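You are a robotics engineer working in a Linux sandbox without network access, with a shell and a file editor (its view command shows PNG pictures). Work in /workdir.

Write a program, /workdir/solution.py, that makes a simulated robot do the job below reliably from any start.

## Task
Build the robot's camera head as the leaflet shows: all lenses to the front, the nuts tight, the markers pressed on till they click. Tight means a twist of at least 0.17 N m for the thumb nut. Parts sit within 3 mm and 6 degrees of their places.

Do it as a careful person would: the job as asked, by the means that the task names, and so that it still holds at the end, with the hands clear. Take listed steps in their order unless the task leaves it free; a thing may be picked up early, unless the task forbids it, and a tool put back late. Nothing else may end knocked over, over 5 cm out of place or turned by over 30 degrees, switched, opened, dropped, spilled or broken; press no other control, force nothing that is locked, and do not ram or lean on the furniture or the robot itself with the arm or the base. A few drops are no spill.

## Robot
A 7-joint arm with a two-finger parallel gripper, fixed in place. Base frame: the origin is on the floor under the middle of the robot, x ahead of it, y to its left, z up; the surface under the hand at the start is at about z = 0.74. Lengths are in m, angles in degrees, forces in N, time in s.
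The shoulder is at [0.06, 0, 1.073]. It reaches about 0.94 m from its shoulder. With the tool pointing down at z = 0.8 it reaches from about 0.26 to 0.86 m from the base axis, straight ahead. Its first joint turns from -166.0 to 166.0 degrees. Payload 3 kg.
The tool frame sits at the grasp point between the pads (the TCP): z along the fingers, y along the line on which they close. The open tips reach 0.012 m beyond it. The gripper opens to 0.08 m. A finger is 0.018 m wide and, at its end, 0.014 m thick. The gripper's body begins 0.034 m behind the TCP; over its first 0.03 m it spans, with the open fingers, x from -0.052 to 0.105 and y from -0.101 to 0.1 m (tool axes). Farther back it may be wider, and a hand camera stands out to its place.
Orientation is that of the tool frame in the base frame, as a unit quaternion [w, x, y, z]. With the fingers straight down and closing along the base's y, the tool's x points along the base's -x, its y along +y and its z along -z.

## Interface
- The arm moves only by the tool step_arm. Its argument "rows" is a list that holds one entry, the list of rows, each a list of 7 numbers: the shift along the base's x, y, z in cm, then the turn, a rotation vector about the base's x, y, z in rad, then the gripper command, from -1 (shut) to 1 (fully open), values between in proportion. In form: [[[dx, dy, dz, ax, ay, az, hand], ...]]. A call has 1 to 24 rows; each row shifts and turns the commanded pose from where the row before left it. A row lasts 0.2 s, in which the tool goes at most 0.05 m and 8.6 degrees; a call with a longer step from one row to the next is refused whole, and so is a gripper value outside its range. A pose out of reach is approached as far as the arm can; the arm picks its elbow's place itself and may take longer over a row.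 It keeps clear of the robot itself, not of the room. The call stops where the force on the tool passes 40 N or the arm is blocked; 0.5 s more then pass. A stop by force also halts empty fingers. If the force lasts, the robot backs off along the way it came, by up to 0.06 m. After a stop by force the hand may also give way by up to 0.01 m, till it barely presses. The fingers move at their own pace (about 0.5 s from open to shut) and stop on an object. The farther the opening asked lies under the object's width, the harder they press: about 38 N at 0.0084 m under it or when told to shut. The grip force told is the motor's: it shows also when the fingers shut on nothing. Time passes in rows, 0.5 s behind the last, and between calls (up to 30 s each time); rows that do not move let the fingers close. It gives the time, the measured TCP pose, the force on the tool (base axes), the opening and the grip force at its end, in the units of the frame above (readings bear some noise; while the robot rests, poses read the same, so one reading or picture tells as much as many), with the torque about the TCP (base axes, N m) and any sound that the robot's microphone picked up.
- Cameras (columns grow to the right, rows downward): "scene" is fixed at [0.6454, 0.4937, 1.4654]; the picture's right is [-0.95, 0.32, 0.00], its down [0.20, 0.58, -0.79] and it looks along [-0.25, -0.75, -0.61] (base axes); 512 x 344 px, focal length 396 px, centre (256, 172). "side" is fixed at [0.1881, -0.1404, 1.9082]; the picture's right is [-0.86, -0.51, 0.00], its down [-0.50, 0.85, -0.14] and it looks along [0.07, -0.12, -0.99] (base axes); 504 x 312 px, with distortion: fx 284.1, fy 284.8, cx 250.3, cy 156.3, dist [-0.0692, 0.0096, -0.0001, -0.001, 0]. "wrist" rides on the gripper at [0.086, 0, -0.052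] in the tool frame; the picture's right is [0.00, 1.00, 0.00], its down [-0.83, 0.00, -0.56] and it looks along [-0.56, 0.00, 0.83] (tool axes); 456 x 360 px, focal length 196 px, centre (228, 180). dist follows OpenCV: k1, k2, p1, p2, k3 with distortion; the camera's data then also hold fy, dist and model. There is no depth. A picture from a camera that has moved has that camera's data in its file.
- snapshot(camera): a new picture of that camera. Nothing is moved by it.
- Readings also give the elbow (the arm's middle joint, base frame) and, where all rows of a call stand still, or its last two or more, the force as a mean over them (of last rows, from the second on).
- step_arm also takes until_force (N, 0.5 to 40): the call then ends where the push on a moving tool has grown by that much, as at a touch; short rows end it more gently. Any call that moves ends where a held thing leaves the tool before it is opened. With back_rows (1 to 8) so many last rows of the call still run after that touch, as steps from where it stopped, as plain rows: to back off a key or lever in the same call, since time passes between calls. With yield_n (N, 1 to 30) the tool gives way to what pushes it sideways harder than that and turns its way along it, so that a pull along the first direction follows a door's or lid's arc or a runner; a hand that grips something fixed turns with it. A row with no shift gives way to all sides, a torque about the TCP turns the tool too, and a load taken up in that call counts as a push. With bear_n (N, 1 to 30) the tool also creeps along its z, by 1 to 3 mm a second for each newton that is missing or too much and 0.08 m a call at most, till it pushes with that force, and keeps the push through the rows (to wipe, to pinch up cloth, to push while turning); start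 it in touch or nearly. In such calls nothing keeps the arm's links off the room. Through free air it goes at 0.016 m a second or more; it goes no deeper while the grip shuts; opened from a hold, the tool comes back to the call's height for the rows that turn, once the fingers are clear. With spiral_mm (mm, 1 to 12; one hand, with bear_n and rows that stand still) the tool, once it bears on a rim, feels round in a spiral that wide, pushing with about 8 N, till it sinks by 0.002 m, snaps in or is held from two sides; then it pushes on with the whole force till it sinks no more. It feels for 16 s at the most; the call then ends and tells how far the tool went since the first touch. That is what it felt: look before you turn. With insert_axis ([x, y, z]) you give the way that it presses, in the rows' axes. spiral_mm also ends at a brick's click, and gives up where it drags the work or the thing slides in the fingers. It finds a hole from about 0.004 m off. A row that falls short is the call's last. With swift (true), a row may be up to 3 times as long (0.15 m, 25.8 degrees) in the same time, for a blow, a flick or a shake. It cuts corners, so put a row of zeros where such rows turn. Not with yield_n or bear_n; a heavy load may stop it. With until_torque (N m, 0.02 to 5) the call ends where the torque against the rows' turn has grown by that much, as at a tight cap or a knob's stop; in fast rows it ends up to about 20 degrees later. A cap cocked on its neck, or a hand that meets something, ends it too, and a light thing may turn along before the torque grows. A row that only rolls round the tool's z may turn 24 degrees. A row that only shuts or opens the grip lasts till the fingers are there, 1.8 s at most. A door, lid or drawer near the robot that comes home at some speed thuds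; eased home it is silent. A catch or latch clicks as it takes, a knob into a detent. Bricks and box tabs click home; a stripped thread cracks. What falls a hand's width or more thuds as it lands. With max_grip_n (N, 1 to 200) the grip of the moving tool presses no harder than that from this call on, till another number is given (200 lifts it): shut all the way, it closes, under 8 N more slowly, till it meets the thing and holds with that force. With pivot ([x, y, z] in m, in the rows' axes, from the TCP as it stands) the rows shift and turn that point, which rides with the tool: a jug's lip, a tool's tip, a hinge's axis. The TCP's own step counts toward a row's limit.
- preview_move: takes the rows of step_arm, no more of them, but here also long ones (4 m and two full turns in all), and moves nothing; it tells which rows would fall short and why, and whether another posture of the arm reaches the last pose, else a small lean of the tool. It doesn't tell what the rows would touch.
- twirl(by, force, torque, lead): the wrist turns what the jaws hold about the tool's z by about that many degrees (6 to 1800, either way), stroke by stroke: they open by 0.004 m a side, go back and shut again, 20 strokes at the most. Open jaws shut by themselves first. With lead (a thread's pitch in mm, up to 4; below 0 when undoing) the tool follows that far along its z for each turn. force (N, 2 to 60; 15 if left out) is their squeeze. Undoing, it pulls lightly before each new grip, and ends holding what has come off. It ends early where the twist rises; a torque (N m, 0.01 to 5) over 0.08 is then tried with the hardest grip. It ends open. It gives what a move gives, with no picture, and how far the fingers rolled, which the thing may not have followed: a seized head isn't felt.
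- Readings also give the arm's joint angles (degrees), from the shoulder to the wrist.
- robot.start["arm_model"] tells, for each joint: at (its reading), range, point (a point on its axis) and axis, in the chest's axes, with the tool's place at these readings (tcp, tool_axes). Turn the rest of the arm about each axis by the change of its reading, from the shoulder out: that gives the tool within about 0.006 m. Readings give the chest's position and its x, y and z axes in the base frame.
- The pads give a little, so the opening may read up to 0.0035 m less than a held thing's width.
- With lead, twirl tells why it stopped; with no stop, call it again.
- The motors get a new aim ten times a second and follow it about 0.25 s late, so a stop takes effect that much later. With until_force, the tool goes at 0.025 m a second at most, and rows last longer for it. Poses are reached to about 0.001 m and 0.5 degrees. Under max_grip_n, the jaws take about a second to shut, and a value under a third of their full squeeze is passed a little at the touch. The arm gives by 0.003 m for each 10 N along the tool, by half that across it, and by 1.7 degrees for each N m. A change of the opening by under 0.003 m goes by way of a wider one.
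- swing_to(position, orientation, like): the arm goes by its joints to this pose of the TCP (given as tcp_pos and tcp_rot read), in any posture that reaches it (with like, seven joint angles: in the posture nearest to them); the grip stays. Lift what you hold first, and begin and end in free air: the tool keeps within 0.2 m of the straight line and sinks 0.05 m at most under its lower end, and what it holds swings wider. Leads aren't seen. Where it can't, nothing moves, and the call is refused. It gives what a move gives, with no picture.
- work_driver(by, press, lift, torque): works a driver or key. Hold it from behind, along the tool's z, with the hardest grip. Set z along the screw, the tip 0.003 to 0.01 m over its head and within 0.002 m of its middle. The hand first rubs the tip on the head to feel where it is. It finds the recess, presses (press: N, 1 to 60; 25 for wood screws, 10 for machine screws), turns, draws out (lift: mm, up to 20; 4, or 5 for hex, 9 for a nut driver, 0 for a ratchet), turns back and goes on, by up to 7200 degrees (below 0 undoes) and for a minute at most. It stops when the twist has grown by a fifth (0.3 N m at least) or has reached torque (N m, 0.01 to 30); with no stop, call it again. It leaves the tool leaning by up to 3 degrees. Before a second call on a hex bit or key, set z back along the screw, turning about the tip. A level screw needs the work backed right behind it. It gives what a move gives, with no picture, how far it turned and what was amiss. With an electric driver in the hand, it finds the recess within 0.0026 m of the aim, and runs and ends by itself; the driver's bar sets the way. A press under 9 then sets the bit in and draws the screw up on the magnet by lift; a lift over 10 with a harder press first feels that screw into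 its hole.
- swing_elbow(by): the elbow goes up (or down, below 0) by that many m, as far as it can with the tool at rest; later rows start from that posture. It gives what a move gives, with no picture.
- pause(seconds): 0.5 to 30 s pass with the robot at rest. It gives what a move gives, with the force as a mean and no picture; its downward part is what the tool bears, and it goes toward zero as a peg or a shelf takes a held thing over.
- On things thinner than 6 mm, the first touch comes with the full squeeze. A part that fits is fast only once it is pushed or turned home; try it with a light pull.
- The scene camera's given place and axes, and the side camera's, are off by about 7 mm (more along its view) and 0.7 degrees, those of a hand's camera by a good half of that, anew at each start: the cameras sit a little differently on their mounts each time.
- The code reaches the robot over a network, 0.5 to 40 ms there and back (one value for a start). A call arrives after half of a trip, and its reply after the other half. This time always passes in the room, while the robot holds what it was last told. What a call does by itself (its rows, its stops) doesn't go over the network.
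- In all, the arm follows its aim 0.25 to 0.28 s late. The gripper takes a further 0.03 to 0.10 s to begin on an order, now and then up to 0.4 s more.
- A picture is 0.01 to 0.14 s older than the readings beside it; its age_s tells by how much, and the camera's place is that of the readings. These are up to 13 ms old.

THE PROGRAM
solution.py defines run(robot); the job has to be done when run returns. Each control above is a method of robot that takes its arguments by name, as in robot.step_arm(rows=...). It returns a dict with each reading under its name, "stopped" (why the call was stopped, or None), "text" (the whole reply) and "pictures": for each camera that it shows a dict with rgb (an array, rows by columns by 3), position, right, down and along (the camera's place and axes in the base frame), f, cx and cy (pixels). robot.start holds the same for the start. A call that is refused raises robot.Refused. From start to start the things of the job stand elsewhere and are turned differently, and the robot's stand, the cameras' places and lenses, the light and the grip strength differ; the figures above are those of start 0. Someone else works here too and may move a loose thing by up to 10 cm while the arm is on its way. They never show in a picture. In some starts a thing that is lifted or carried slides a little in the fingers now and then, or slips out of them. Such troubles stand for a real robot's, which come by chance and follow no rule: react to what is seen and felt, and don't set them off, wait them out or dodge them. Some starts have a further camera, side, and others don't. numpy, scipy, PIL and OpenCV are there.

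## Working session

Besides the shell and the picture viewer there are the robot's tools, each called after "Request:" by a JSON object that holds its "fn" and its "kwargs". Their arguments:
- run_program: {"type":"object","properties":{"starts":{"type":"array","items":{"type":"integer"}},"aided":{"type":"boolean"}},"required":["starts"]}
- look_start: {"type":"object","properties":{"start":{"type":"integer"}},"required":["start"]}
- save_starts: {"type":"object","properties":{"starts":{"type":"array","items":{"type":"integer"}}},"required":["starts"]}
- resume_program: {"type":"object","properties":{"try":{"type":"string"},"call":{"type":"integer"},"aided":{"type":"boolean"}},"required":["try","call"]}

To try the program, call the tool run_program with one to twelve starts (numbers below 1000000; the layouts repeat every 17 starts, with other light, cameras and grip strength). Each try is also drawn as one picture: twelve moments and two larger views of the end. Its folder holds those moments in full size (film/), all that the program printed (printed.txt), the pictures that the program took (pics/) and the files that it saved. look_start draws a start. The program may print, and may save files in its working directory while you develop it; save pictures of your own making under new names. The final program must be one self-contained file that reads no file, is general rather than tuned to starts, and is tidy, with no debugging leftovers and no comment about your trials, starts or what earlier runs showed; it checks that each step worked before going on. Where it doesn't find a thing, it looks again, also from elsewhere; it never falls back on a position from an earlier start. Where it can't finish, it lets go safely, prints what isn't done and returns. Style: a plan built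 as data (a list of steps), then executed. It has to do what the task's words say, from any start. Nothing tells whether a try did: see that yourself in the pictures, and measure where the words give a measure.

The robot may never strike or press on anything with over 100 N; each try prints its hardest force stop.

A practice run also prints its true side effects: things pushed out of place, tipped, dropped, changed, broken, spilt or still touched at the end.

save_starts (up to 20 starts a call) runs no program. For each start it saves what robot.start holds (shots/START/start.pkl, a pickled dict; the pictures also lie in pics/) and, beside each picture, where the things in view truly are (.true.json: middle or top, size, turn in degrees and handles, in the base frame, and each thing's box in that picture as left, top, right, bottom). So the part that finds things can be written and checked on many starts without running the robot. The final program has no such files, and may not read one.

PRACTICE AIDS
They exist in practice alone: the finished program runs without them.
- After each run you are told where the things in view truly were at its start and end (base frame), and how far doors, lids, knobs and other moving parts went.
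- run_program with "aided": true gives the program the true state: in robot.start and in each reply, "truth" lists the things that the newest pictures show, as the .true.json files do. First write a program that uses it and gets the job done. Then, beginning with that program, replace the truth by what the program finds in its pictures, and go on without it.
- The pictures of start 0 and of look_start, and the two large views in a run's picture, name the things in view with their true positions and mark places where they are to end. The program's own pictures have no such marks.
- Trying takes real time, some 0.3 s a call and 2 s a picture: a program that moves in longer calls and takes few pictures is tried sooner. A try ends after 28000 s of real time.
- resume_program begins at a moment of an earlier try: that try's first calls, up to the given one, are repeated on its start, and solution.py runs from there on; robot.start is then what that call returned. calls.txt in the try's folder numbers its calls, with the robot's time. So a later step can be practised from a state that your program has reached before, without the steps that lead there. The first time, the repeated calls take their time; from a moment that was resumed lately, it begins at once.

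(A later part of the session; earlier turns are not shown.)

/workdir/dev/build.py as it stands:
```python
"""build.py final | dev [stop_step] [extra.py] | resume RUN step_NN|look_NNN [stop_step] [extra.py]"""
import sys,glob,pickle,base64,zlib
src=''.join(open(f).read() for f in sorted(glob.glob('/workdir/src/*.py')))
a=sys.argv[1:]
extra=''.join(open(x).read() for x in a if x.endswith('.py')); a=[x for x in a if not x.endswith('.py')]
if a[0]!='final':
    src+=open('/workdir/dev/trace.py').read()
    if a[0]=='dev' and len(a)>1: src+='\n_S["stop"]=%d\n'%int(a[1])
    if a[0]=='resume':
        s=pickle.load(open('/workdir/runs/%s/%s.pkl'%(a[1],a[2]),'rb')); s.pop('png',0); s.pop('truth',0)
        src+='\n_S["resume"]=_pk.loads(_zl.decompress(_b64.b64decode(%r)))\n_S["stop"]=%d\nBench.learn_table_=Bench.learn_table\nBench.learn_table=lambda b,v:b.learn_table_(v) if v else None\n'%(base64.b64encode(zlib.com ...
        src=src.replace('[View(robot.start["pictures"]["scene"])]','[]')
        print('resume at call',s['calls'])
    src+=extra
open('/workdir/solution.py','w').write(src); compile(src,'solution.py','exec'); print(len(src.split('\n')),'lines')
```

```bash
cd /workdir && cat src/h_job.py
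```

```text
# ---------------------------------------------------------------- the work

SWEEPS = [((0.36, 0.62), 1.05), ((0.5, 0.3), 1.08), ((0.68, 0.42), 1.07)]
TIPS, SUNK, CATCH = 12.0, 2.4, 4.0
TIGHT = 0.215


class Worker:
    """Finds, takes and fits the parts."""

    def __init__(self, robot):
        self.arm = Arm(robot)
        self.bench = Bench(self.arm)
        self.bench.learn_table([View(robot.start["pictures"]["scene"])])
        self.sweeps, self.overviews, self.checked = itertools.cycle(SWEEPS), [], []
        self.held = self.pinch = None

    def done(self):
        """The names of the steps whose work still stands."""
        return self.checked + [name for thing in self.bench.things for name in thing.steps]

    # ---- getting about

    def boxes(self):
        """The hand and what it holds."""
        boxes = hand_boxes(max(self.arm.width, self.arm.opening))
        if self.held:
            corners = apply(self.held.local, self.held.kind.model.corners) / MM
            boxes = np.vstack([boxes, [np.c_[corners.min(0), corners.max(0)]]])
        return boxes

    def glide(self, goal):
        """Goes straight to a pose near the work, feeling for anything in the way."""
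        if not self.arm.move(goal, until_force=8):
            raise Mishap("the hand met something on its way")

    def travel(self, *goals):
        """Goes to the first pose to which it finds a way: straight if that is short and clear, else over everything."""
        arm, room, boxes = self.arm, self.bench.room(), self.boxes()
        for goal in goals:
            need = min(room.clearance(pose, boxes, 12.0) for pose in (arm.pose, goal)) - 2
            near = np.linalg.norm((goal - arm.pose)[:2, 3]) < 40 * MM and apart(goal, arm.pose)[1] < 12
            if near and passable(straight(arm.pose, goal, 10 * MM), boxes, room, need):
                break
            path = plan_way(arm.pose, goal, boxes, room, self.bench.tallest() + 16 * MM)
            if path is not None:
                self.cross(path, boxes, room)
                break
        else:
            raise Mishap("there is no clear way")
        if max(apart(arm.pose, goal)) > 2:
            self.glide(goal)

    def cross(self, path, boxes, room):
        """Rises to a path of postures and follows it: in swings where these are clear too, else row by row."""
        arm, top = self.arm, reached(path[0])
        if apart(arm.pose, top)[0] > 2 and not arm.move(top, 15 * MM):
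            raise Mishap("the hand was stopped as it rose")
        for stretch in legs(path):
            way = swing_path(arm.joints, stretch[-1])
            if not (passable(map(reached, way), boxes, room, 9.0) and all(arm.swing(leg[-1]) for leg in legs(way))):
                arm.aim = arm.pose
                corners = itertools.pairwise([arm.pose, *map(reached, stretch)])
                if not arm.follow([pose for a, b in corners for pose in straight(a, b)]):
                    raise Mishap("the hand was stopped on its way")

    def stand_clear(self):
        bearing = np.clip(azimuth(self.arm.pose[:3, 3]), -90, 90)
        self.travel(*(tool_pose(polar(r, bearing, z), bearing) for r, z in ((0.42, 1.06), (0.36, 1.12), (0.5, 1.15))))

    def view_of(self, point, bearing, tilt, distance):
        """Goes where the camera sees the point well and takes a picture."""
        self.travel(*itertools.islice(vantages(point, bearing, tilt, distance, self.boxes(), self.bench.room()), 12))
        return self.bench.look()

    def sweep(self):
        """Pictures of the table from high arcs round the robot, other ones each time."""
        arm, bench, views = self.arm, self.bench, []
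        if arm.pose[2, 3] < 1.02:
            self.stand_clear()
        rings, z = next(self.sweeps)
        for ring in rings:
            inside = [a for a in range(-160, 161, 2) if bench.inside_table(polar(max(ring, 0.6), a, 0)) > 0.13] or [-30, 30]
            bearings = np.linspace(inside[0], inside[-1], 2 + (inside[-1] - inside[0]) // 22)
            here = azimuth(arm.pose[:3, 3])
            for bearing in bearings[::1 if abs(here - bearings[0]) < abs(here - bearings[-1]) else -1]:
                joints, strain = posture(tool_pose(polar(ring, bearing, z), bearing, -15))
                if strain < 4 and arm.swing(joints):
                    views.append(bench.look())
        bench.learn_table(views)
        return views

    # ---- getting to know the table

    def find_base(self, step):
        """Finds the base and uses it to learn the camera's exact place and the table's height."""
        bench, far = self.bench, self.sweep()
        bench.learn_colours(far)
        bench.things = []
        if bench.take_stock([LEAFLET, BASE], bench.balanced(far), 0.15):
            raise Mishap("the base or the leaflet is not to be seen")
        base, = bench.all(BASE)
        near = [self.view_of(base.middle, azimuth(base.middle) + aside, tilt, 200)
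                for aside, tilt in ((-60, 48), (0, -8), (60, 22), (120, 48), (180, 22), (240, -8))]
        if not (bench.calibrate(base, near, far) and bench.calibrate(base, near, far, self.feel_deck(base) - DECK * MM)):
            raise Mishap("the views of the base do not agree")
        bench.things, self.overviews = [base], bench.balanced(far + near)
        self.checked.append(step.name)

    def feel_deck(self, base):
        """The height of the base's deck, as the fingertips feel it."""
        arm = self.arm
        arm.grip(4)
        above = plumb(apply(base.pose, np.array([0, 25, DECK + TIPS + 8]) * MM), 4, self.bench.room())
        self.travel(above)
        missed = arm.follow([shifted(above, -z * MM * UP) for z in range(1, 17)], until_force=2)
        height = arm.pose[2, 3] - TIPS * MM
        arm.move(shifted(above, 20 * MM * UP))
        if missed:
            raise Mishap("the base is not where it seemed to be")
        return height

    def find_parts(self, step):
        """Takes stock of all that the plan needs. A further try has new views and also looks for parts that lie askew."""
        bench, views, self.overviews = self.bench, self.overviews, []
        parts = [other.kind for other in PLAN if other.action == "fit" and other.kind is not TOP_PLATE]
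        missing = bench.take_stock([LEAFLET, BASE, TRAY, PLATE_ON_STAND, *parts], views or self.sweep(), tumbled=not views)
        if missing:
            raise Mishap("not found: " + ", ".join(kind.name for kind in missing))
        both, = bench.all(PLATE_ON_STAND)
        bench.things.remove(both)
        bench.things += [Thing(STAND, both.pose), Thing(TOP_PLATE, both.pose @ at(z=RAILS))]
        self.checked.append(step.name)

    def examine(self, thing):
        """Looks at a part from its sides till it is clear how it lies and which side is its front."""
        bench, views = self.bench, []
        front = heading(spot_under(thing.kind, thing.pose)) + 90
        front += 180 * (abs(wrap(front - azimuth(thing.middle))) > 90)
        for aside in (-45, 45, 135, -135) if thing.tumbled else (0, 180, 90, -90):
            tilt = 40 if thing.tumbled or thing.kind is SENSOR else 15
            views.append(self.view_of(thing.middle, front + aside, tilt, 110 + 600 * thing.kind.model.radius))
            if not thing.tumbled and not bench.follow(thing, views[-1]):
                views = views[-1:]
            best, *others = bench.ways(thing, views, ASKEW if thing.tumbled else FLAT)
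            thing.shift(best.pose)
            if len(views) > 2 * thing.tumbled and all(best.evidence > other.evidence + CLEAR_LEAD for other in others):
                break
        thing.examined = best.quality > SURE
        thing.lost = not thing.examined
        if thing.lost:
            raise Mishap(f"the {thing.kind.name} can't be made out")
        if thing.tumbled:
            bench.review(views, thing)

    def seek(self, thing):
        """Looks for a lost thing round the place where it was, then all over the table."""
        bench, last = self.bench, thing.pose
        middle, refuted = np.r_[thing.middle[:2], bench.table], []
        for half in (0.16, 0.3, 0.9):
            if half < 0.5:
                views = [self.view_of(middle, azimuth(middle) + aside, 15, 150 + 700 * half) for aside in (-100, 0, 100)]
                found = bench.strays(thing, views, middle, half) if thing.tumbled else []
            else:
                views, found = self.sweep(), []
            for sighting in sorted(found + bench.find(thing, views, middle, half), key=lambda way: -way.quality)[:4]:
                if sighting.quality > 0.6 * SURE and all(apart(sighting.pose, pose)[0] > 30 for pose in refuted):
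                    thing.shift(sighting.pose)
                    thing.lost = False
                    with contextlib.suppress(Mishap):
                        return self.examine(thing)
                    thing.shift(last)
                    thing.lost = True
                    refuted.append(sighting.pose)
            thing.tumbled |= not thing.kind.big
        raise Mishap(f"the {thing.kind.name} is nowhere to be seen")

    def seek_the_lost(self):
        for thing in self.bench.things * 2:
            if thing.lost:
                self.seek(thing)

    # ---- taking and setting down

    def choose(self, kind, seat):
        """The loose part of this kind that has fallen, or else the one that is easiest to bring to the seat."""
        def effort(thing):
            return -1 if thing.tumbled else plan_direct(kind, thing.pose, seat, self.bench.room(thing)).cost

        return min((thing for thing in self.bench.all(kind) if not thing.seated), key=effort)

    def make_out(self, thing):
        """Makes sure of how a part lies, where that is in doubt."""
        if not thing.examined and (thing.tumbled or len(thing.kind.lookalikes) > 1):
            self.examine(thing)
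        self.seek_the_lost()

    def fetch(self, thing, seat):
        """Takes a part in a grasp that suits the seat. Returns the pose, of all like ones, in which it is to go there."""
        bench, kind = self.bench, thing.kind
        for _ in range(6):
            self.make_out(thing)
            route = plan_next(kind, thing.pose, seat, bench.room(thing), bench.free_spots(thing))
            if route.cost == np.inf:
                thing.come_loose(thing.pose)
                raise Mishap(f"there is no way to grip the {kind.name}")
            if self.pick(thing, route):
                if route.final:
                    return route.place.pose
                self.set_down(route.place.pose)
        raise Mishap(f"the {kind.name} does not come to lie as it should")

    def pick(self, thing, route):
        """Grips and lifts the thing, unless a last look shows that something has moved."""
        arm, bench = self.arm, self.bench
        thing.put(route.pick.pose)
        grasp, line = inverse(thing.pose) @ route.pick.tool, way_out(thing.pose)
        arm.opening = route.pick.opening
        self.travel(shifted(route.pick.tool, HOVER * MM * line))
        if abs(arm.width - arm.opening) > 2:
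            arm.grip(arm.opening)
        view = bench.look()
        if not bench.follow(thing, view) or bench.notice(view, thing):
            return False
        thing.examined, tool = False, thing.pose @ grasp
        try:
            self.glide(shifted(tool, 25 * MM * line))
            self.glide(tool)
            arm.grip(0)
            if not route.grasp.width - 5 < arm.width < (route.grasp.width + 3 if route.final else route.pick.opening - 4):
                raise Mishap(f"the fingers missed the {thing.kind.name}")
        except Mishap:
            bench.shunned.append(tool)
            thing.come_loose(thing.pose)
            raise
        view = bench.look()
        guesses = [thing.pose] + [arm.pose @ inverse(route.grasp.tool)] * (not route.final)
        thing.put(max((bench.match(thing.kind, guess, [view], thing) for guess in guesses), key=lambda way: way.quality).pose, arm)
        self.held, self.pinch = thing, route.grasp.middle
        arm.move(shifted(arm.pose, HOVER * MM * line), 10 * MM)
        return True

    def check_hold(self, view):
        """Finds out whether the held part has slid down between the pads or swung on them. Tells whether it has stayed put."""
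        thing, closing = self.held, self.arm.pose[:3, 1]
        level = unit(np.cross(closing, UP))
        pivot = frame(apply(thing.pose, self.pinch), np.c_[level, closing, np.cross(level, closing)])
        swivels = thing.kind in (SHORT_MARKER, LONG_MARKER)

        def seen(slide, free):
            guess = pivot @ slide @ inverse(pivot) @ thing.pose
            return self.bench.match(thing.kind, guess, [view], thing, free, pivot=pivot)

        still, best = seen(np.eye(4), slack()), seen(np.eye(4), slack(0, 0, 5, 8 * swivels, 8))
        if best.quality < GOOD:
            swings = [turn(axis, angle) for axis in ("xy" if swivels else "y") for angle in (0, -10, 10, -22, 22)]
            slid = max((seen(at(z=-drop) @ swing, slack(1, 0, 5, 8 * swivels, 8)) for drop in (0, 5, 10) for swing in swings),
                       key=lambda way: way.quality)
            best = slid if slid.quality > best.quality + 0.15 else best
        if best.quality < SURE / 2:
            raise Mishap(f"the {thing.kind.name} has slid far in the fingers")
        if best.quality < still.quality + 0.2 or np.less(apart(best.pose, thing.pose), (2.2, 7)).all():
            return True
        thing.put(best.pose, self.arm)
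        return False

    def lower(self, goal, force, beyond=3.0):
        """Lowers the held part till it bears on something. Tells how many mm it stays above the goal."""
        tool = goal @ inverse(self.held.local)
        heights = np.arange(self.arm.pose[2, 3] - tool[2, 3] - 2.2 * MM, -beyond * MM, -2.2 * MM)
        self.arm.aim = self.arm.pose
        self.arm.follow([shifted(tool, z * UP) for z in [*heights, -beyond * MM]], until_force=force)
        return self.short_of(goal)

    def short_of(self, goal):
        return (self.held.pose - goal)[2, 3] / MM

    def let_go(self, pose, host=None):
        """Opens the fingers and draws them back from the part, which is then taken to have this pose."""
        thing, self.held = self.held, None
        line = way_out(thing.pose)
        thing.put(pose, host)
        self.arm.grip(self.arm.width + 1 + RELEASE)
        self.arm.move(shifted(self.arm.aim, HOVER * MM * line), 6 * MM)

    def set_down(self, goal):
        """Puts the held part on the table."""
        kind, tool = self.held.kind, goal @ inverse(self.held.local)
        self.travel(shifted(tool, 30 * MM * UP))
        with contextlib.suppress(Mishap):
            self.check_hold(self.bench.look())
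        goal = on_floor(kind, tool @ self.held.local, self.bench.table)
        if self.lower(goal, 3) > 12:
            raise Mishap(f"something lies where the {kind.name} was to be put down")
        self.let_go(settled(kind, goal, self.bench.table))

    def put_aside(self):
        """Puts the held part on a free spot as it is, to be taken anew."""
        thing, room = self.held, self.bench.room()
        for spot, yaw in itertools.product(self.bench.free_spots(thing), (0, 180, 90, -90)):
            turned = turn("z", azimuth(spot) + yaw - heading(self.arm.pose)) @ frame(rotation=thing.pose[:3, :3])
            goal = on_floor(thing.kind, shifted(turned, spot), self.bench.table)
            tool = shifted(goal @ inverse(thing.local), 10 * MM * UP)
            if posture(tool)[1] + crowding(tool, UP, self.arm.width + RELEASE, room) < np.inf:
                return self.set_down(goal)
        raise Mishap(f"there is no place to put the {thing.kind.name} down")

    # ---- the ways to fit a part

    def set_in(self, goal):
        for sunk in (SUNK / 2, SUNK):
            if self.lower(goal, 4) < sunk:
                return True
            self.arm.bear(8, spiral_mm=4)
        return self.short_of(goal) < SUNK

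    def tip_in(self, goal):
        """Stands the part on its front edge and draws that up to the rim, so that the back can sink in."""
        if not self.set_in(goal):
            return False
        arm, forward = self.arm, unit(-goal[:3, 1] * [1, 1, 0])
        arm.move(shifted(arm.pose, 1.8 * MM * UP))
        arm.follow([shifted(arm.aim, k * 0.5 * MM * forward) for k in range(1, 14)], until_force=2)
        return self.lower(shifted(self.held.pose, -self.short_of(goal) * MM * UP), 4) < SUNK

    def slip_on(self, goal):
        """Slides the part down its pin with little force. With no click, a look tells whether it is on the pin."""
        arm = self.arm
        arm.clicked = False
        if self.lower(goal, 3) > CATCH:
            arm.bear(5, spiral_mm=3)
        if not arm.clicked:
            self.check_hold(self.bench.look())
        return arm.clicked or apart(self.held.pose, goal)[0] < CATCH

    def line_up(self, step, host, seat):
        """Brings the held part just over its seat on the host."""
        def entry():
            return shifted(host.pose @ seat, (step.entry + 4) * MM * UP) @ inverse(self.held.local)

        for _ in range(4):
            self.travel(shifted(entry(), 20 * MM * way_out(host.pose @ seat)) @ at(y=step.aside))
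            view = self.bench.look()
            if not self.check_hold(view):
                tool = host.pose @ seat @ inverse(self.held.local)
                if posture(tool)[1] + crowding(tool, UP, self.arm.width, self.bench.room()) == np.inf:
                    raise Mishap(f"the {step.kind.name} has slid too far in the fingers")
            elif self.bench.follow(host, view):
                break
        if step.aside:
            self.arm.move(shifted(entry(), 20 * MM * UP))
        self.glide(entry())

    def install(self, thing, step, host):
        seat = inverse(host.pose) @ self.fetch(thing, host.pose @ step.seat @ step.tilt)
        for _ in range(3):
            self.line_up(step, host, seat)
            if getattr(self, step.way)(host.pose @ seat):
                return self.let_go(host.pose @ seat @ inverse(step.tilt), host.root)
            self.arm.move(shifted(self.arm.pose, (step.entry + 5) * MM * UP), 5 * MM)
        raise Mishap(f"the {step.kind.name} would not go in")

    def withstands(self, nut):
        """Grips the nut hard and turns it slowly. Tells whether it bears the twist that makes it tight."""
        arm, opening = self.arm, self.arm.width
        try:
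            arm.grip(0)
            if abs(arm.width - nut.kind.grips[0].width) > 4:
                raise Mishap("the thumb nut is not on its stud")
        except Mishap:
            nut.come_loose(nut.pose, lost=True)
            raise
        twists = [0.0]
        while len(twists) <= 20 and np.mean(twists[-2:]) < TIGHT and arm.follow([arm.aim @ turn("z", 2.5)]):
            twists.append(arm.reply["torque"][2])
        arm.grip(opening)
        return np.mean(twists[-2:]) >= TIGHT

    def misplaced(self, things, host):
        """Looks at fitted parts from three sides. Returns those that are not in their places, and how they seem to lie."""
        bench, middle = self.bench, np.mean([thing.middle for thing in things], axis=0)
        distance = 190 if len(things) > 1 else 110 + 600 * things[0].kind.model.radius
        views = [self.view_of(middle, heading(host.pose) + 90 + aside, 40, distance) for aside in (-45, 45, 180)]
        bench.follow(host, views[-1])
        host.shift(bench.match(host.kind, host.pose, views, host).pose)
        seen = {thing: bench.ways(thing, views, ASKEW)[0] for thing in things}
        return {thing: best.pose for thing, best in seen.items()
                if best.quality < SURE or not within(thing.kind, best.pose, thing.pose, 2.4, 5.5)}

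    def check_seat(self, thing, host):
        """Takes a close look at a fitted part. If it is not in its place, it counts as loose again."""
        for pose in self.misplaced([thing], host).values():
            thing.come_loose(pose)
            raise Mishap(f"the {thing.kind.name} does not sit in its place")

    # ---- the steps of the plan

    def fit(self, step):
        bench = self.bench
        host, = bench.all(step.host)
        thing = self.choose(step.kind, host.pose @ step.seat @ step.tilt)
        self.make_out(thing)
        if step.way != "slip_on" and within(thing.kind, thing.pose, host.pose @ step.seat, 2, 4):
            thing.put(host.pose @ step.seat, host.root)
        else:
            self.install(thing, step, host)
        thing.steps, thing.tumbled = [step.name], False
        view = bench.look()
        bench.follow(host, view)
        seen = bench.match(thing.kind, thing.pose, [view], thing)
        if seen.quality < 0.45 or not within(thing.kind, seen.pose, thing.pose, 1.6, 3):
            self.check_seat(thing, host)

    def fitted(self, step):
        """The part that sits in the step's seat, and its host."""
        host, = self.bench.all(step.host)
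        return min(self.bench.all(step.kind), key=lambda thing: apart(thing.pose, host.pose @ step.seat)[0]), host

    def press(self, step):
        """Presses a marker home with the fingertips, unless it has clicked already."""
        arm, bench = self.arm, self.bench
        marker, host = self.fitted(step)

        def crown():
            return apply(marker.pose, (marker.kind.model.corners[:, 2].max() + TIPS * MM) * UP)

        if not arm.clicked:
            arm.grip(1)
            self.travel(shifted(plumb(crown(), arm.opening, bench.room(marker)), 25 * MM * UP))
            bench.follow(host, bench.look())
            self.glide(frame(crown() + 8 * MM * UP, arm.pose[:3, :3]))
            if not arm.move(shifted(arm.pose, -11 * MM * UP), 1.5 * MM, until_force=2):
                for force in (10, 18, 26):
                    if not arm.clicked:
                        arm.bear(force)
            arm.move(shifted(arm.pose, HOVER * MM * UP), 6 * MM)
        if not arm.clicked:
            marker.come_loose(marker.pose)
            raise Mishap(f"the {marker.kind.name} does not click")
        marker.steps.append(step.name)

    def tighten(self, step):
        """Runs a nut down its stud till it withstands the twist."""
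        arm, bench = self.arm, self.bench
        nut, host = self.fitted(step)

        def grasp():
            return tool_pose(apply(host.pose @ step.seat, (8.5 + TIPS) * MM * UP), heading(arm.pose @ DOWN))

        arm.opening = 34
        self.travel(shifted(plumb(grasp()[:3, 3], arm.opening, bench.room(nut)), 25 * MM * UP))
        bench.follow(host, bench.look())
        self.glide(grasp())
        for turns in range(2, 18, 2):
            stopped = arm.call("twirl", by=720, force=15, torque=1.2 * TIGHT, lead=1.0)["stopped"]
            arm.opening = arm.width
            self.glide(grasp() @ turn("z", min(0, 20 - arm.joints[6])))
            if tight := (stopped or turns >= THREAD) and self.withstands(nut):
                break
        arm.move(shifted(arm.pose, HOVER * MM * UP), 6 * MM)
        if not tight:
            raise Mishap("the thumb nut does not get tight")
        nut.put(host.pose @ step.seat, host.root)
        nut.steps.append(step.name)

    def inspect(self, step):
        host, = self.bench.all(step.host)
        for thing in self.misplaced([thing for kind in step.kind for thing in self.bench.all(kind)], host):
            self.check_seat(thing, host)
        self.checked.append(step.name)

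    def withdraw(self, step):
        self.stand_clear()
        self.checked.append(step.name)

    # ---- after a mishap

    def free_hand(self):
        """Backs off and leaves the hand empty."""
        arm, thing = self.arm, self.held
        if thing and arm.empty:
            self.held = None
            thing.come_loose(on_floor(thing.kind, thing.pose, self.bench.table), lost=True)
        if arm.opening == 0 and not self.held:
            arm.grip(arm.width + 1 + RELEASE)
        if arm.pose[2, 3] < self.bench.tallest() + 30 * MM:
            arm.move(shifted(arm.pose, 25 * MM * UP), 5 * MM, until_force=20)
        if self.held:
            self.put_aside()

    def recover(self):
        self.free_hand()
        self.seek_the_lost()


# ---------------------------------------------------------------- the plan

Step = namedtuple("Step", "name action kind host seat entry way tilt aside",
                  defaults=(None, None, None, 0.0, "set_in", np.eye(4), 0))
RIM, PIN, THREAD = 4.7, 10.0, 6.0
PATIENCE = 9
CORNERS = list(zip(("front left", "back left", "front right", "back right"), STUDS))
MARKERS = [("left", SHORT_MARKER, -18), ("right", SHORT_MARKER, 54), ("left", LONG_MARKER, -54), ("right", LONG_MARKER, 18)]
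STUD_END = STUD_TOP - DECK - SPACER_HEIGHT
PLAN = [
    Step("find the base", "find_base"),
    Step("find the parts", "find_parts"),
    Step("left blue camera", "fit", BLUE_CAMERA, BASE, at(-62, -16, DECK), RIM),
    Step("orange camera", "fit", ORANGE_CAMERA, BASE, at(0, -16, DECK), RIM),
    Step("right blue camera", "fit", BLUE_CAMERA, BASE, at(62, -16, DECK), RIM),
    Step("circuit board", "fit", BOARD, BASE, at(0, 28, DECK), PIN),
    *[Step(f"{name} spacer", "fit", SPACER, BASE, at(x, y, DECK), STUD_TOP - DECK) for name, (x, y) in CORNERS],
    Step("check the lower deck", "inspect", (BLUE_CAMERA, ORANGE_CAMERA, BOARD, SPACER), BASE),
    Step("top plate", "fit", TOP_PLATE, BASE, at(z=DECK + SPACER_HEIGHT), STUD_END, aside=70),
    *[step for name, (x, y) in CORNERS for step in (
        Step(f"{name} thumb nut", "fit", NUT, TOP_PLATE, at(x, y, PLATE + THREAD), STUD_END - PLATE - THREAD),
        Step(f"tighten the {name} thumb nut", "tighten", NUT, TOP_PLATE, at(x, y, PLATE)))],
    *[step for name, kind, x in MARKERS for step in (
        Step(f"{name} {kind.name}", "fit", kind, TOP_PLATE, at(x, 18, PLATE), PIN, "slip_on"),
        Step(f"press the {name} {kind.name} home", "press", kind, TOP_PLATE, at(x, 18, PLATE)))],
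    # The sensor goes in tipped forward on its front edge, so that the hand passes the long markers.
    Step("depth sensor", "fit", SENSOR, TOP_PLATE, at(0, -11, PLATE), RIM, "tip_in", at(y=-8) @ turn("x", 26) @ at(y=12)),
    Step("left lamp", "fit", LAMP, TOP_PLATE, at(-84, 0, PLATE), RIM),
    Step("right lamp", "fit", LAMP, TOP_PLATE, at(84, 0, PLATE), RIM),
    Step("check the upper deck", "inspect", (SHORT_MARKER, LONG_MARKER, SENSOR, LAMP), TOP_PLATE),
    Step("take the hand away", "withdraw"),
]


def run(robot):
    worker, setbacks, troubled = Worker(robot), Counter(), False

    def open_steps():
        return [step for step in PLAN if step.name not in worker.done()]

    while open_steps() and max(setbacks.values(), default=0) < PATIENCE:
        step = open_steps()[0]
        try:
            if troubled:
                worker.recover()
            getattr(worker, step.action)(step)
            troubled = False
            print("done:", step.name)
        except Exception as mishap:
            troubled = True
            setbacks[step.name] += 1
            print(f"setback at {step.name}: {mishap}")
    if open_steps():
        for last_act in (worker.free_hand, worker.free_hand, worker.stand_clear):
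                last_act()
        print("NOT DONE:", ", ".join(step.name for step in open_steps()))
```

```bash
cd /workdir && python dev/build.py final && cat dev/trace.py && cat dev/p.sh
```

```text
2205 lines


# ---- DEV TRACE
import pickle as _pk, time as _time, traceback as _tb, base64 as _b64, zlib as _zl, sys as _sys
_KINDS={k:v for k,v in globals().items() if isinstance(v,Kind)}; _KN={id(v):k for k,v in _KINDS.items()}
_S={'looks':0,'calls':0,'w':None,'quiet':0}
import warnings as _W; _W.filterwarnings('ignore',message='Gimbal')
def _ps(p):
    r=Rotation.from_matrix(p[:3,:3]).as_euler('xyz',degrees=True); return '[%.1f %.1f %.1f|%.1f %.1f %.1f]'%(*(p[:3,3]*1e3),*r)
import builtins as _B
_LOG=open('log.txt','w')
def _log(*a): _B.print('%4d %6.1f'%(_S['calls'],_S['w'].arm.reply['clock']),*a,flush=True,file=_LOG)
_TR=[]
_CALLS=open('calls.pkl','wb')
def _truth(r):
    T=r.get('truth') or []
    if isinstance(T,dict): T=[t for v in T.values() for t in v]
    _S['truth']=T
    for t in T:
        c=np.array(t.get('centre',[0,0,0])); C=[(np.linalg.norm(c-o['centre']),i) for i,o in enumerate(_TR) if o['name']==t['name']]
        if C and min(C)[0]<.003 and abs(_TR[min(C)[1]].get('tilt',0)-t.get('tilt',0))<5: continue
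        if np.linalg.norm(c-_S['w'].arm.pose[:3,3])<.03 and _S['w'].held: continue
        K=[(np.linalg.norm(c-x.middle),x) for x in _S['w'].bench.things if x.kind.name.split()[-1]==t['name'].split()[-1]]
        if K and (min(k[0] for k in K)>.006 or t.get('tilt',0)>20) and 'find the parts' in _S['w'].checked: _log('  TRUTH',t['name'],t['centre'],'yaw',t.get('yaw'),'tilt',t.get('tilt'),'off %.0f'%(min(k[0] for k in K)*1e3))
        _TR.append(t)
def _state(w):
    b=w.bench
    return dict(things=[(_KN[id(t.kind)],t.pose,'arm' if t.host is w.arm else b.things.index(t.host) if t.host in b.things else None,dict(steps=list(t.steps),lost=t.lost,tumbled=t.tumbled,examined=t.examined)) for t in b.things],
        table=b.table,gain=b.gain,correction=b.correction,outline=b.outline,tool=w.arm.pose,width=w.arm.width,calls=_S['calls'],opening=w.arm.opening,checked=list(w.checked),pinch=w.pinch,shunned=list(b.shunned),looks=_S['looks'])
def _restore(w,s):
    b=w.bench; b.table,b.gain,b.correction,b.outline=s['table'],s['gain'],s['correction'],s['outline']
    b.things=[Thing(_KINDS[k],p) for k,p,_,_ in s['things']]
    for t,(k,p,h,flags) in zip(b.things,s['things']):
        t.__dict__.update(flags)
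        if h is not None: t.put(p,w.arm if h=='arm' else b.things[h])
    w.arm.opening,w.checked,w.pinch,b.shunned=s['opening'],s['checked'],s.get('pinch'),s.get('shunned',[]); _S['calls'],_S['looks']=s['calls'],s['looks']
    w.held=next((t for t in b.things if t.host is w.arm),None)
def _wrap(cls,name,after=None,before=None):
    f=getattr(cls,name)
    def g(self,*a,**k):
        c=before(self,*a,**k) if before else None
        r=f(self,*a,**k)
        if after: after(self,r,c,*a,**k)
        return r
    setattr(cls,name,g)
def _after_call(r,control,k):
    _S['calls']+=1; _S.setdefault('tz',[]).append(r['torque'][2])
    t=r['text']; extra=[l for l in t.split('\n') if not l.startswith(('clock','tcp_','ft_force','torque','gripper_','joint angles','elbow','chest','truth','joints allow','mean force'))]
    odd=r.get('stopped') or control!='step_arm' and control!='swing_to' or 'heard' in t or 'bear_n' in k
    if odd: _log('  CALL',control,{a:b for a,b in k.items() if a not in('rows','like','orientation','position','insert_axis')},'|',' '.join(extra).replace('the force on the tool changed by as much as was asked','TOUCH').replace("; the commanded pose now lies on the row's line, as far along as the tool got",'').replace('; the commanded pose is now the measured one','')[:400],'F',r['ft_force'],'T',r['torque'],'z %.1f w %.1f'%(r['tcp_pos'][2]*1e3,r['gripper_width']*1e3))
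def _after_look(b,v,c):
    _S['calls']+=1; _S['looks']+=1; v.number=_S['looks']
    _pk.dump(dict(_state(_S['w']),truth=_S.get('truth'),png=cv2.imencode('.png',v.raw.astype('u1'))[1],told=v.told,focal=v.focal,centre=v.centre),open('look_%03d.pkl'%_S['looks'],'wb'))
_wrap(Bench,'look',_after_look)
def _quiet(cls,name,after):
    f=getattr(cls,name)
    def g(self,*a,**k):
        _S['quiet']+=1; t=_time.process_time()
        try: r=f(self,*a,**k)
        finally: _S['quiet']-=1
        after(self,r,_time.process_time()-t,*a,**k); return r
    setattr(cls,name,g)
def _sg(x): return 'q %.2f e %.0f r%d %s'%(x.quality,x.evidence,rest_of(x.kind,x.pose),_ps(x.pose))
_wrap(Bench,'match',lambda b,r,c,kind,pose,views,*a,**k: _S['quiet'] or _log('  match',kind.name,[v.number for v in views],'q %.2f e %.0f'%(r.quality,r.evidence),'d',_ps(inverse(pose)@r.pose)))
_quiet(Bench,'ways',lambda b,r,t,thing,views,free:_log('  ways',thing.kind.name,[v.number for v in views],'%.1fs'%t,_sg(r[0]),'d',_ps(inverse(thing.pose)@r[0].pose),'| next',[(round(x.evidence),rest_of(x.kind,x.pose)) for x in r[1:3]]))
_quiet(Bench,'find',lambda b,r,t,thing,views,m,half:_log('  FIND',thing.kind.name,[v.number for v in views],half,'%.1fs'%t,[_sg(x) for x in r[:3]]))
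_quiet(Bench,'strays',lambda b,r,t,thing,views,m,half:half>.05 and _log('  STRAYS',thing.kind.name,[v.number for v in views],half,'%.1fs'%t,[_sg(x) for x in sorted(r,key=lambda x:-x.quality)[:2]]))
_quiet(Bench,'notice',lambda b,r,t,*a:(r or t>4) and _log('  NOTICE',r,'%.1fs'%t))
_quiet(Bench,'take_stock',lambda b,r,t,*a,**k:_log('  stock missing',[x.name for x in r],'%.1fs'%t))
_quiet(Worker,'check_hold',lambda w,r,t,view:_log('  hold' if r else '  HOLD CHANGED',[view.number],'%.1fs'%t,_ps(w.held.local)))
_quiet(Bench,'review',lambda b,r,t,*a:_log('  review lost:',[x.kind.name for x in b.things if x.lost]))
_wrap(Worker,'withstands',lambda w,r,c,*a:_log('  withstands',r,_S['tz'][c:]),lambda *a:len(_S['tz']))
_wrap(Bench,'calibrate',lambda b,r,c,*a:_log('  calibrate',r,'table %.2f'%(b.table*1e3),'corr',_ps(b.correction)))
_p=plan_next
def plan_next(kind,*a):
    t=_time.process_time(); r=_p(kind,*a)
    _log('  route' if r.final else '  DETOUR',kind.name,'cost %.0f'%r.cost,'%.1fs'%(_time.process_time()-t),r.grasp and 'lean %.0f/%.0f w %d to r%d'%(lean_of(r.pick.tool),lean_of(r.place.tool),r.grasp.width,rest_of(kind,r.place.pose))); return r
_wrap(Worker,'pick',lambda w,r,c,thing,*a,**k:r and _log('  picked',thing.kind.name,'w %.1f'%w.arm.width,'local',_ps(thing.local)))
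_wrap(Worker,'lower',lambda w,r,c,*a,**k:_log('  lower short %.2f'%r,'F',w.arm.reply['ft_force'],'off',_ps(inverse(a[0])@w.held.pose)))
_wrap(Worker,'find_parts',lambda w,r,c,*a:[_B.print('       ',t.kind.name,_ps(t.pose),file=_LOG) for t in w.bench.things])
def _before_step(w,step):
    k=[s.name for s in PLAN].index(step.name); _pk.dump(_state(w),open('step_%02d.pkl'%k,'wb')); _log('STEP',k,step.name); _S['step']=k
    if k>=_S.get('stop',99): raise _Stop()
class _Stop(BaseException): pass
for _a in {s.action for s in PLAN}: _wrap(Worker,_a,None,_before_step)
def _after_init(w,r,c,robot):
    _S['w']=w
    if _S.get('resume'): _restore(w,_S['resume'])
_wrap(Worker,'__init__',_after_init)
_mi=Mishap.__init__
def _mishap(self,*a): _log('MISHAP',*a); Exception.__init__(self,*a)
Mishap.__init__=_mishap
_run=run
class _Spy:
    def __init__(s,r): s._r=r
    def __getattr__(s,n):
        f=getattr(s._r,n)
        if n in('start','Refused'): return f
        def g(**k):
            j0,t0=_S['w'].arm.joints,_S['w'].arm.reply['clock']
            try: r=f(**k)
            except s._r.Refused as e: _log('  REFUSED',n,str(e)[:200],j0.round().tolist(),np.round(k.get('like',0)).tolist()); raise
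            if n!='snapshot':
                _pk.dump((_S['calls']+1,n,k,{a:b for a,b in r.items() if a not in('pictures','truth')}),_CALLS); _CALLS.flush()
            if n=='swing_to' and np.abs(np.array(r['joint angles'])-k['like']).max()>8 and not r['stopped']: _log('  ODD SWING',j0.round().tolist(),np.round(k['like']).tolist(),np.round(r['joint angles']).tolist())
            if n=='snapshot':
                try: _truth(r)
                except Exception as e: _log('truth?',repr(e),str(r.get('truth'))[:200])
            else: _after_call(r,n,k)
            return r
        return g
def print(*a,**k):
    _log('PRINT',*a)
    if a[:1]==('NOT DONE:',): _B.print('NOT DONE',a[1][:25])
    e=_sys.exc_info()[1]
    if e is not None and not isinstance(e,Mishap): _tb.print_exc(file=_LOG); _LOG.flush(); _S.get('bug')==repr(e) or _B.print('BUG',repr(e)); _S['bug']=repr(e)
def run(robot):
    try: _run(_Spy(robot)); _B.print('END at %.0f s'%_S['w'].arm.reply['clock'])
    except _Stop: _B.print('stopped as asked')
    except Exception: _tb.print_exc(file=_sys.stdout)
#!/bin/bash
# p.sh [run-number] [egrep pattern] : compact printed.txt
d=$(ls -d /workdir/runs/${1:-}* | tail -1)
grep -v "^       " $d/log.txt | grep -v "until_force.*TOUCH F\|^done" | grep -E "${2:-.}" | sed "s/the tool went since the first touch/went/; s/-0\.0\b/0/g; s/\b0\.0\b/0/g; s/: it sank and bears again, or is held from two sides/ SANK/; s/'insert_axis': \[0, 0, -1\], //; s/  */ /g" | cut -c1-${3:-260}
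```

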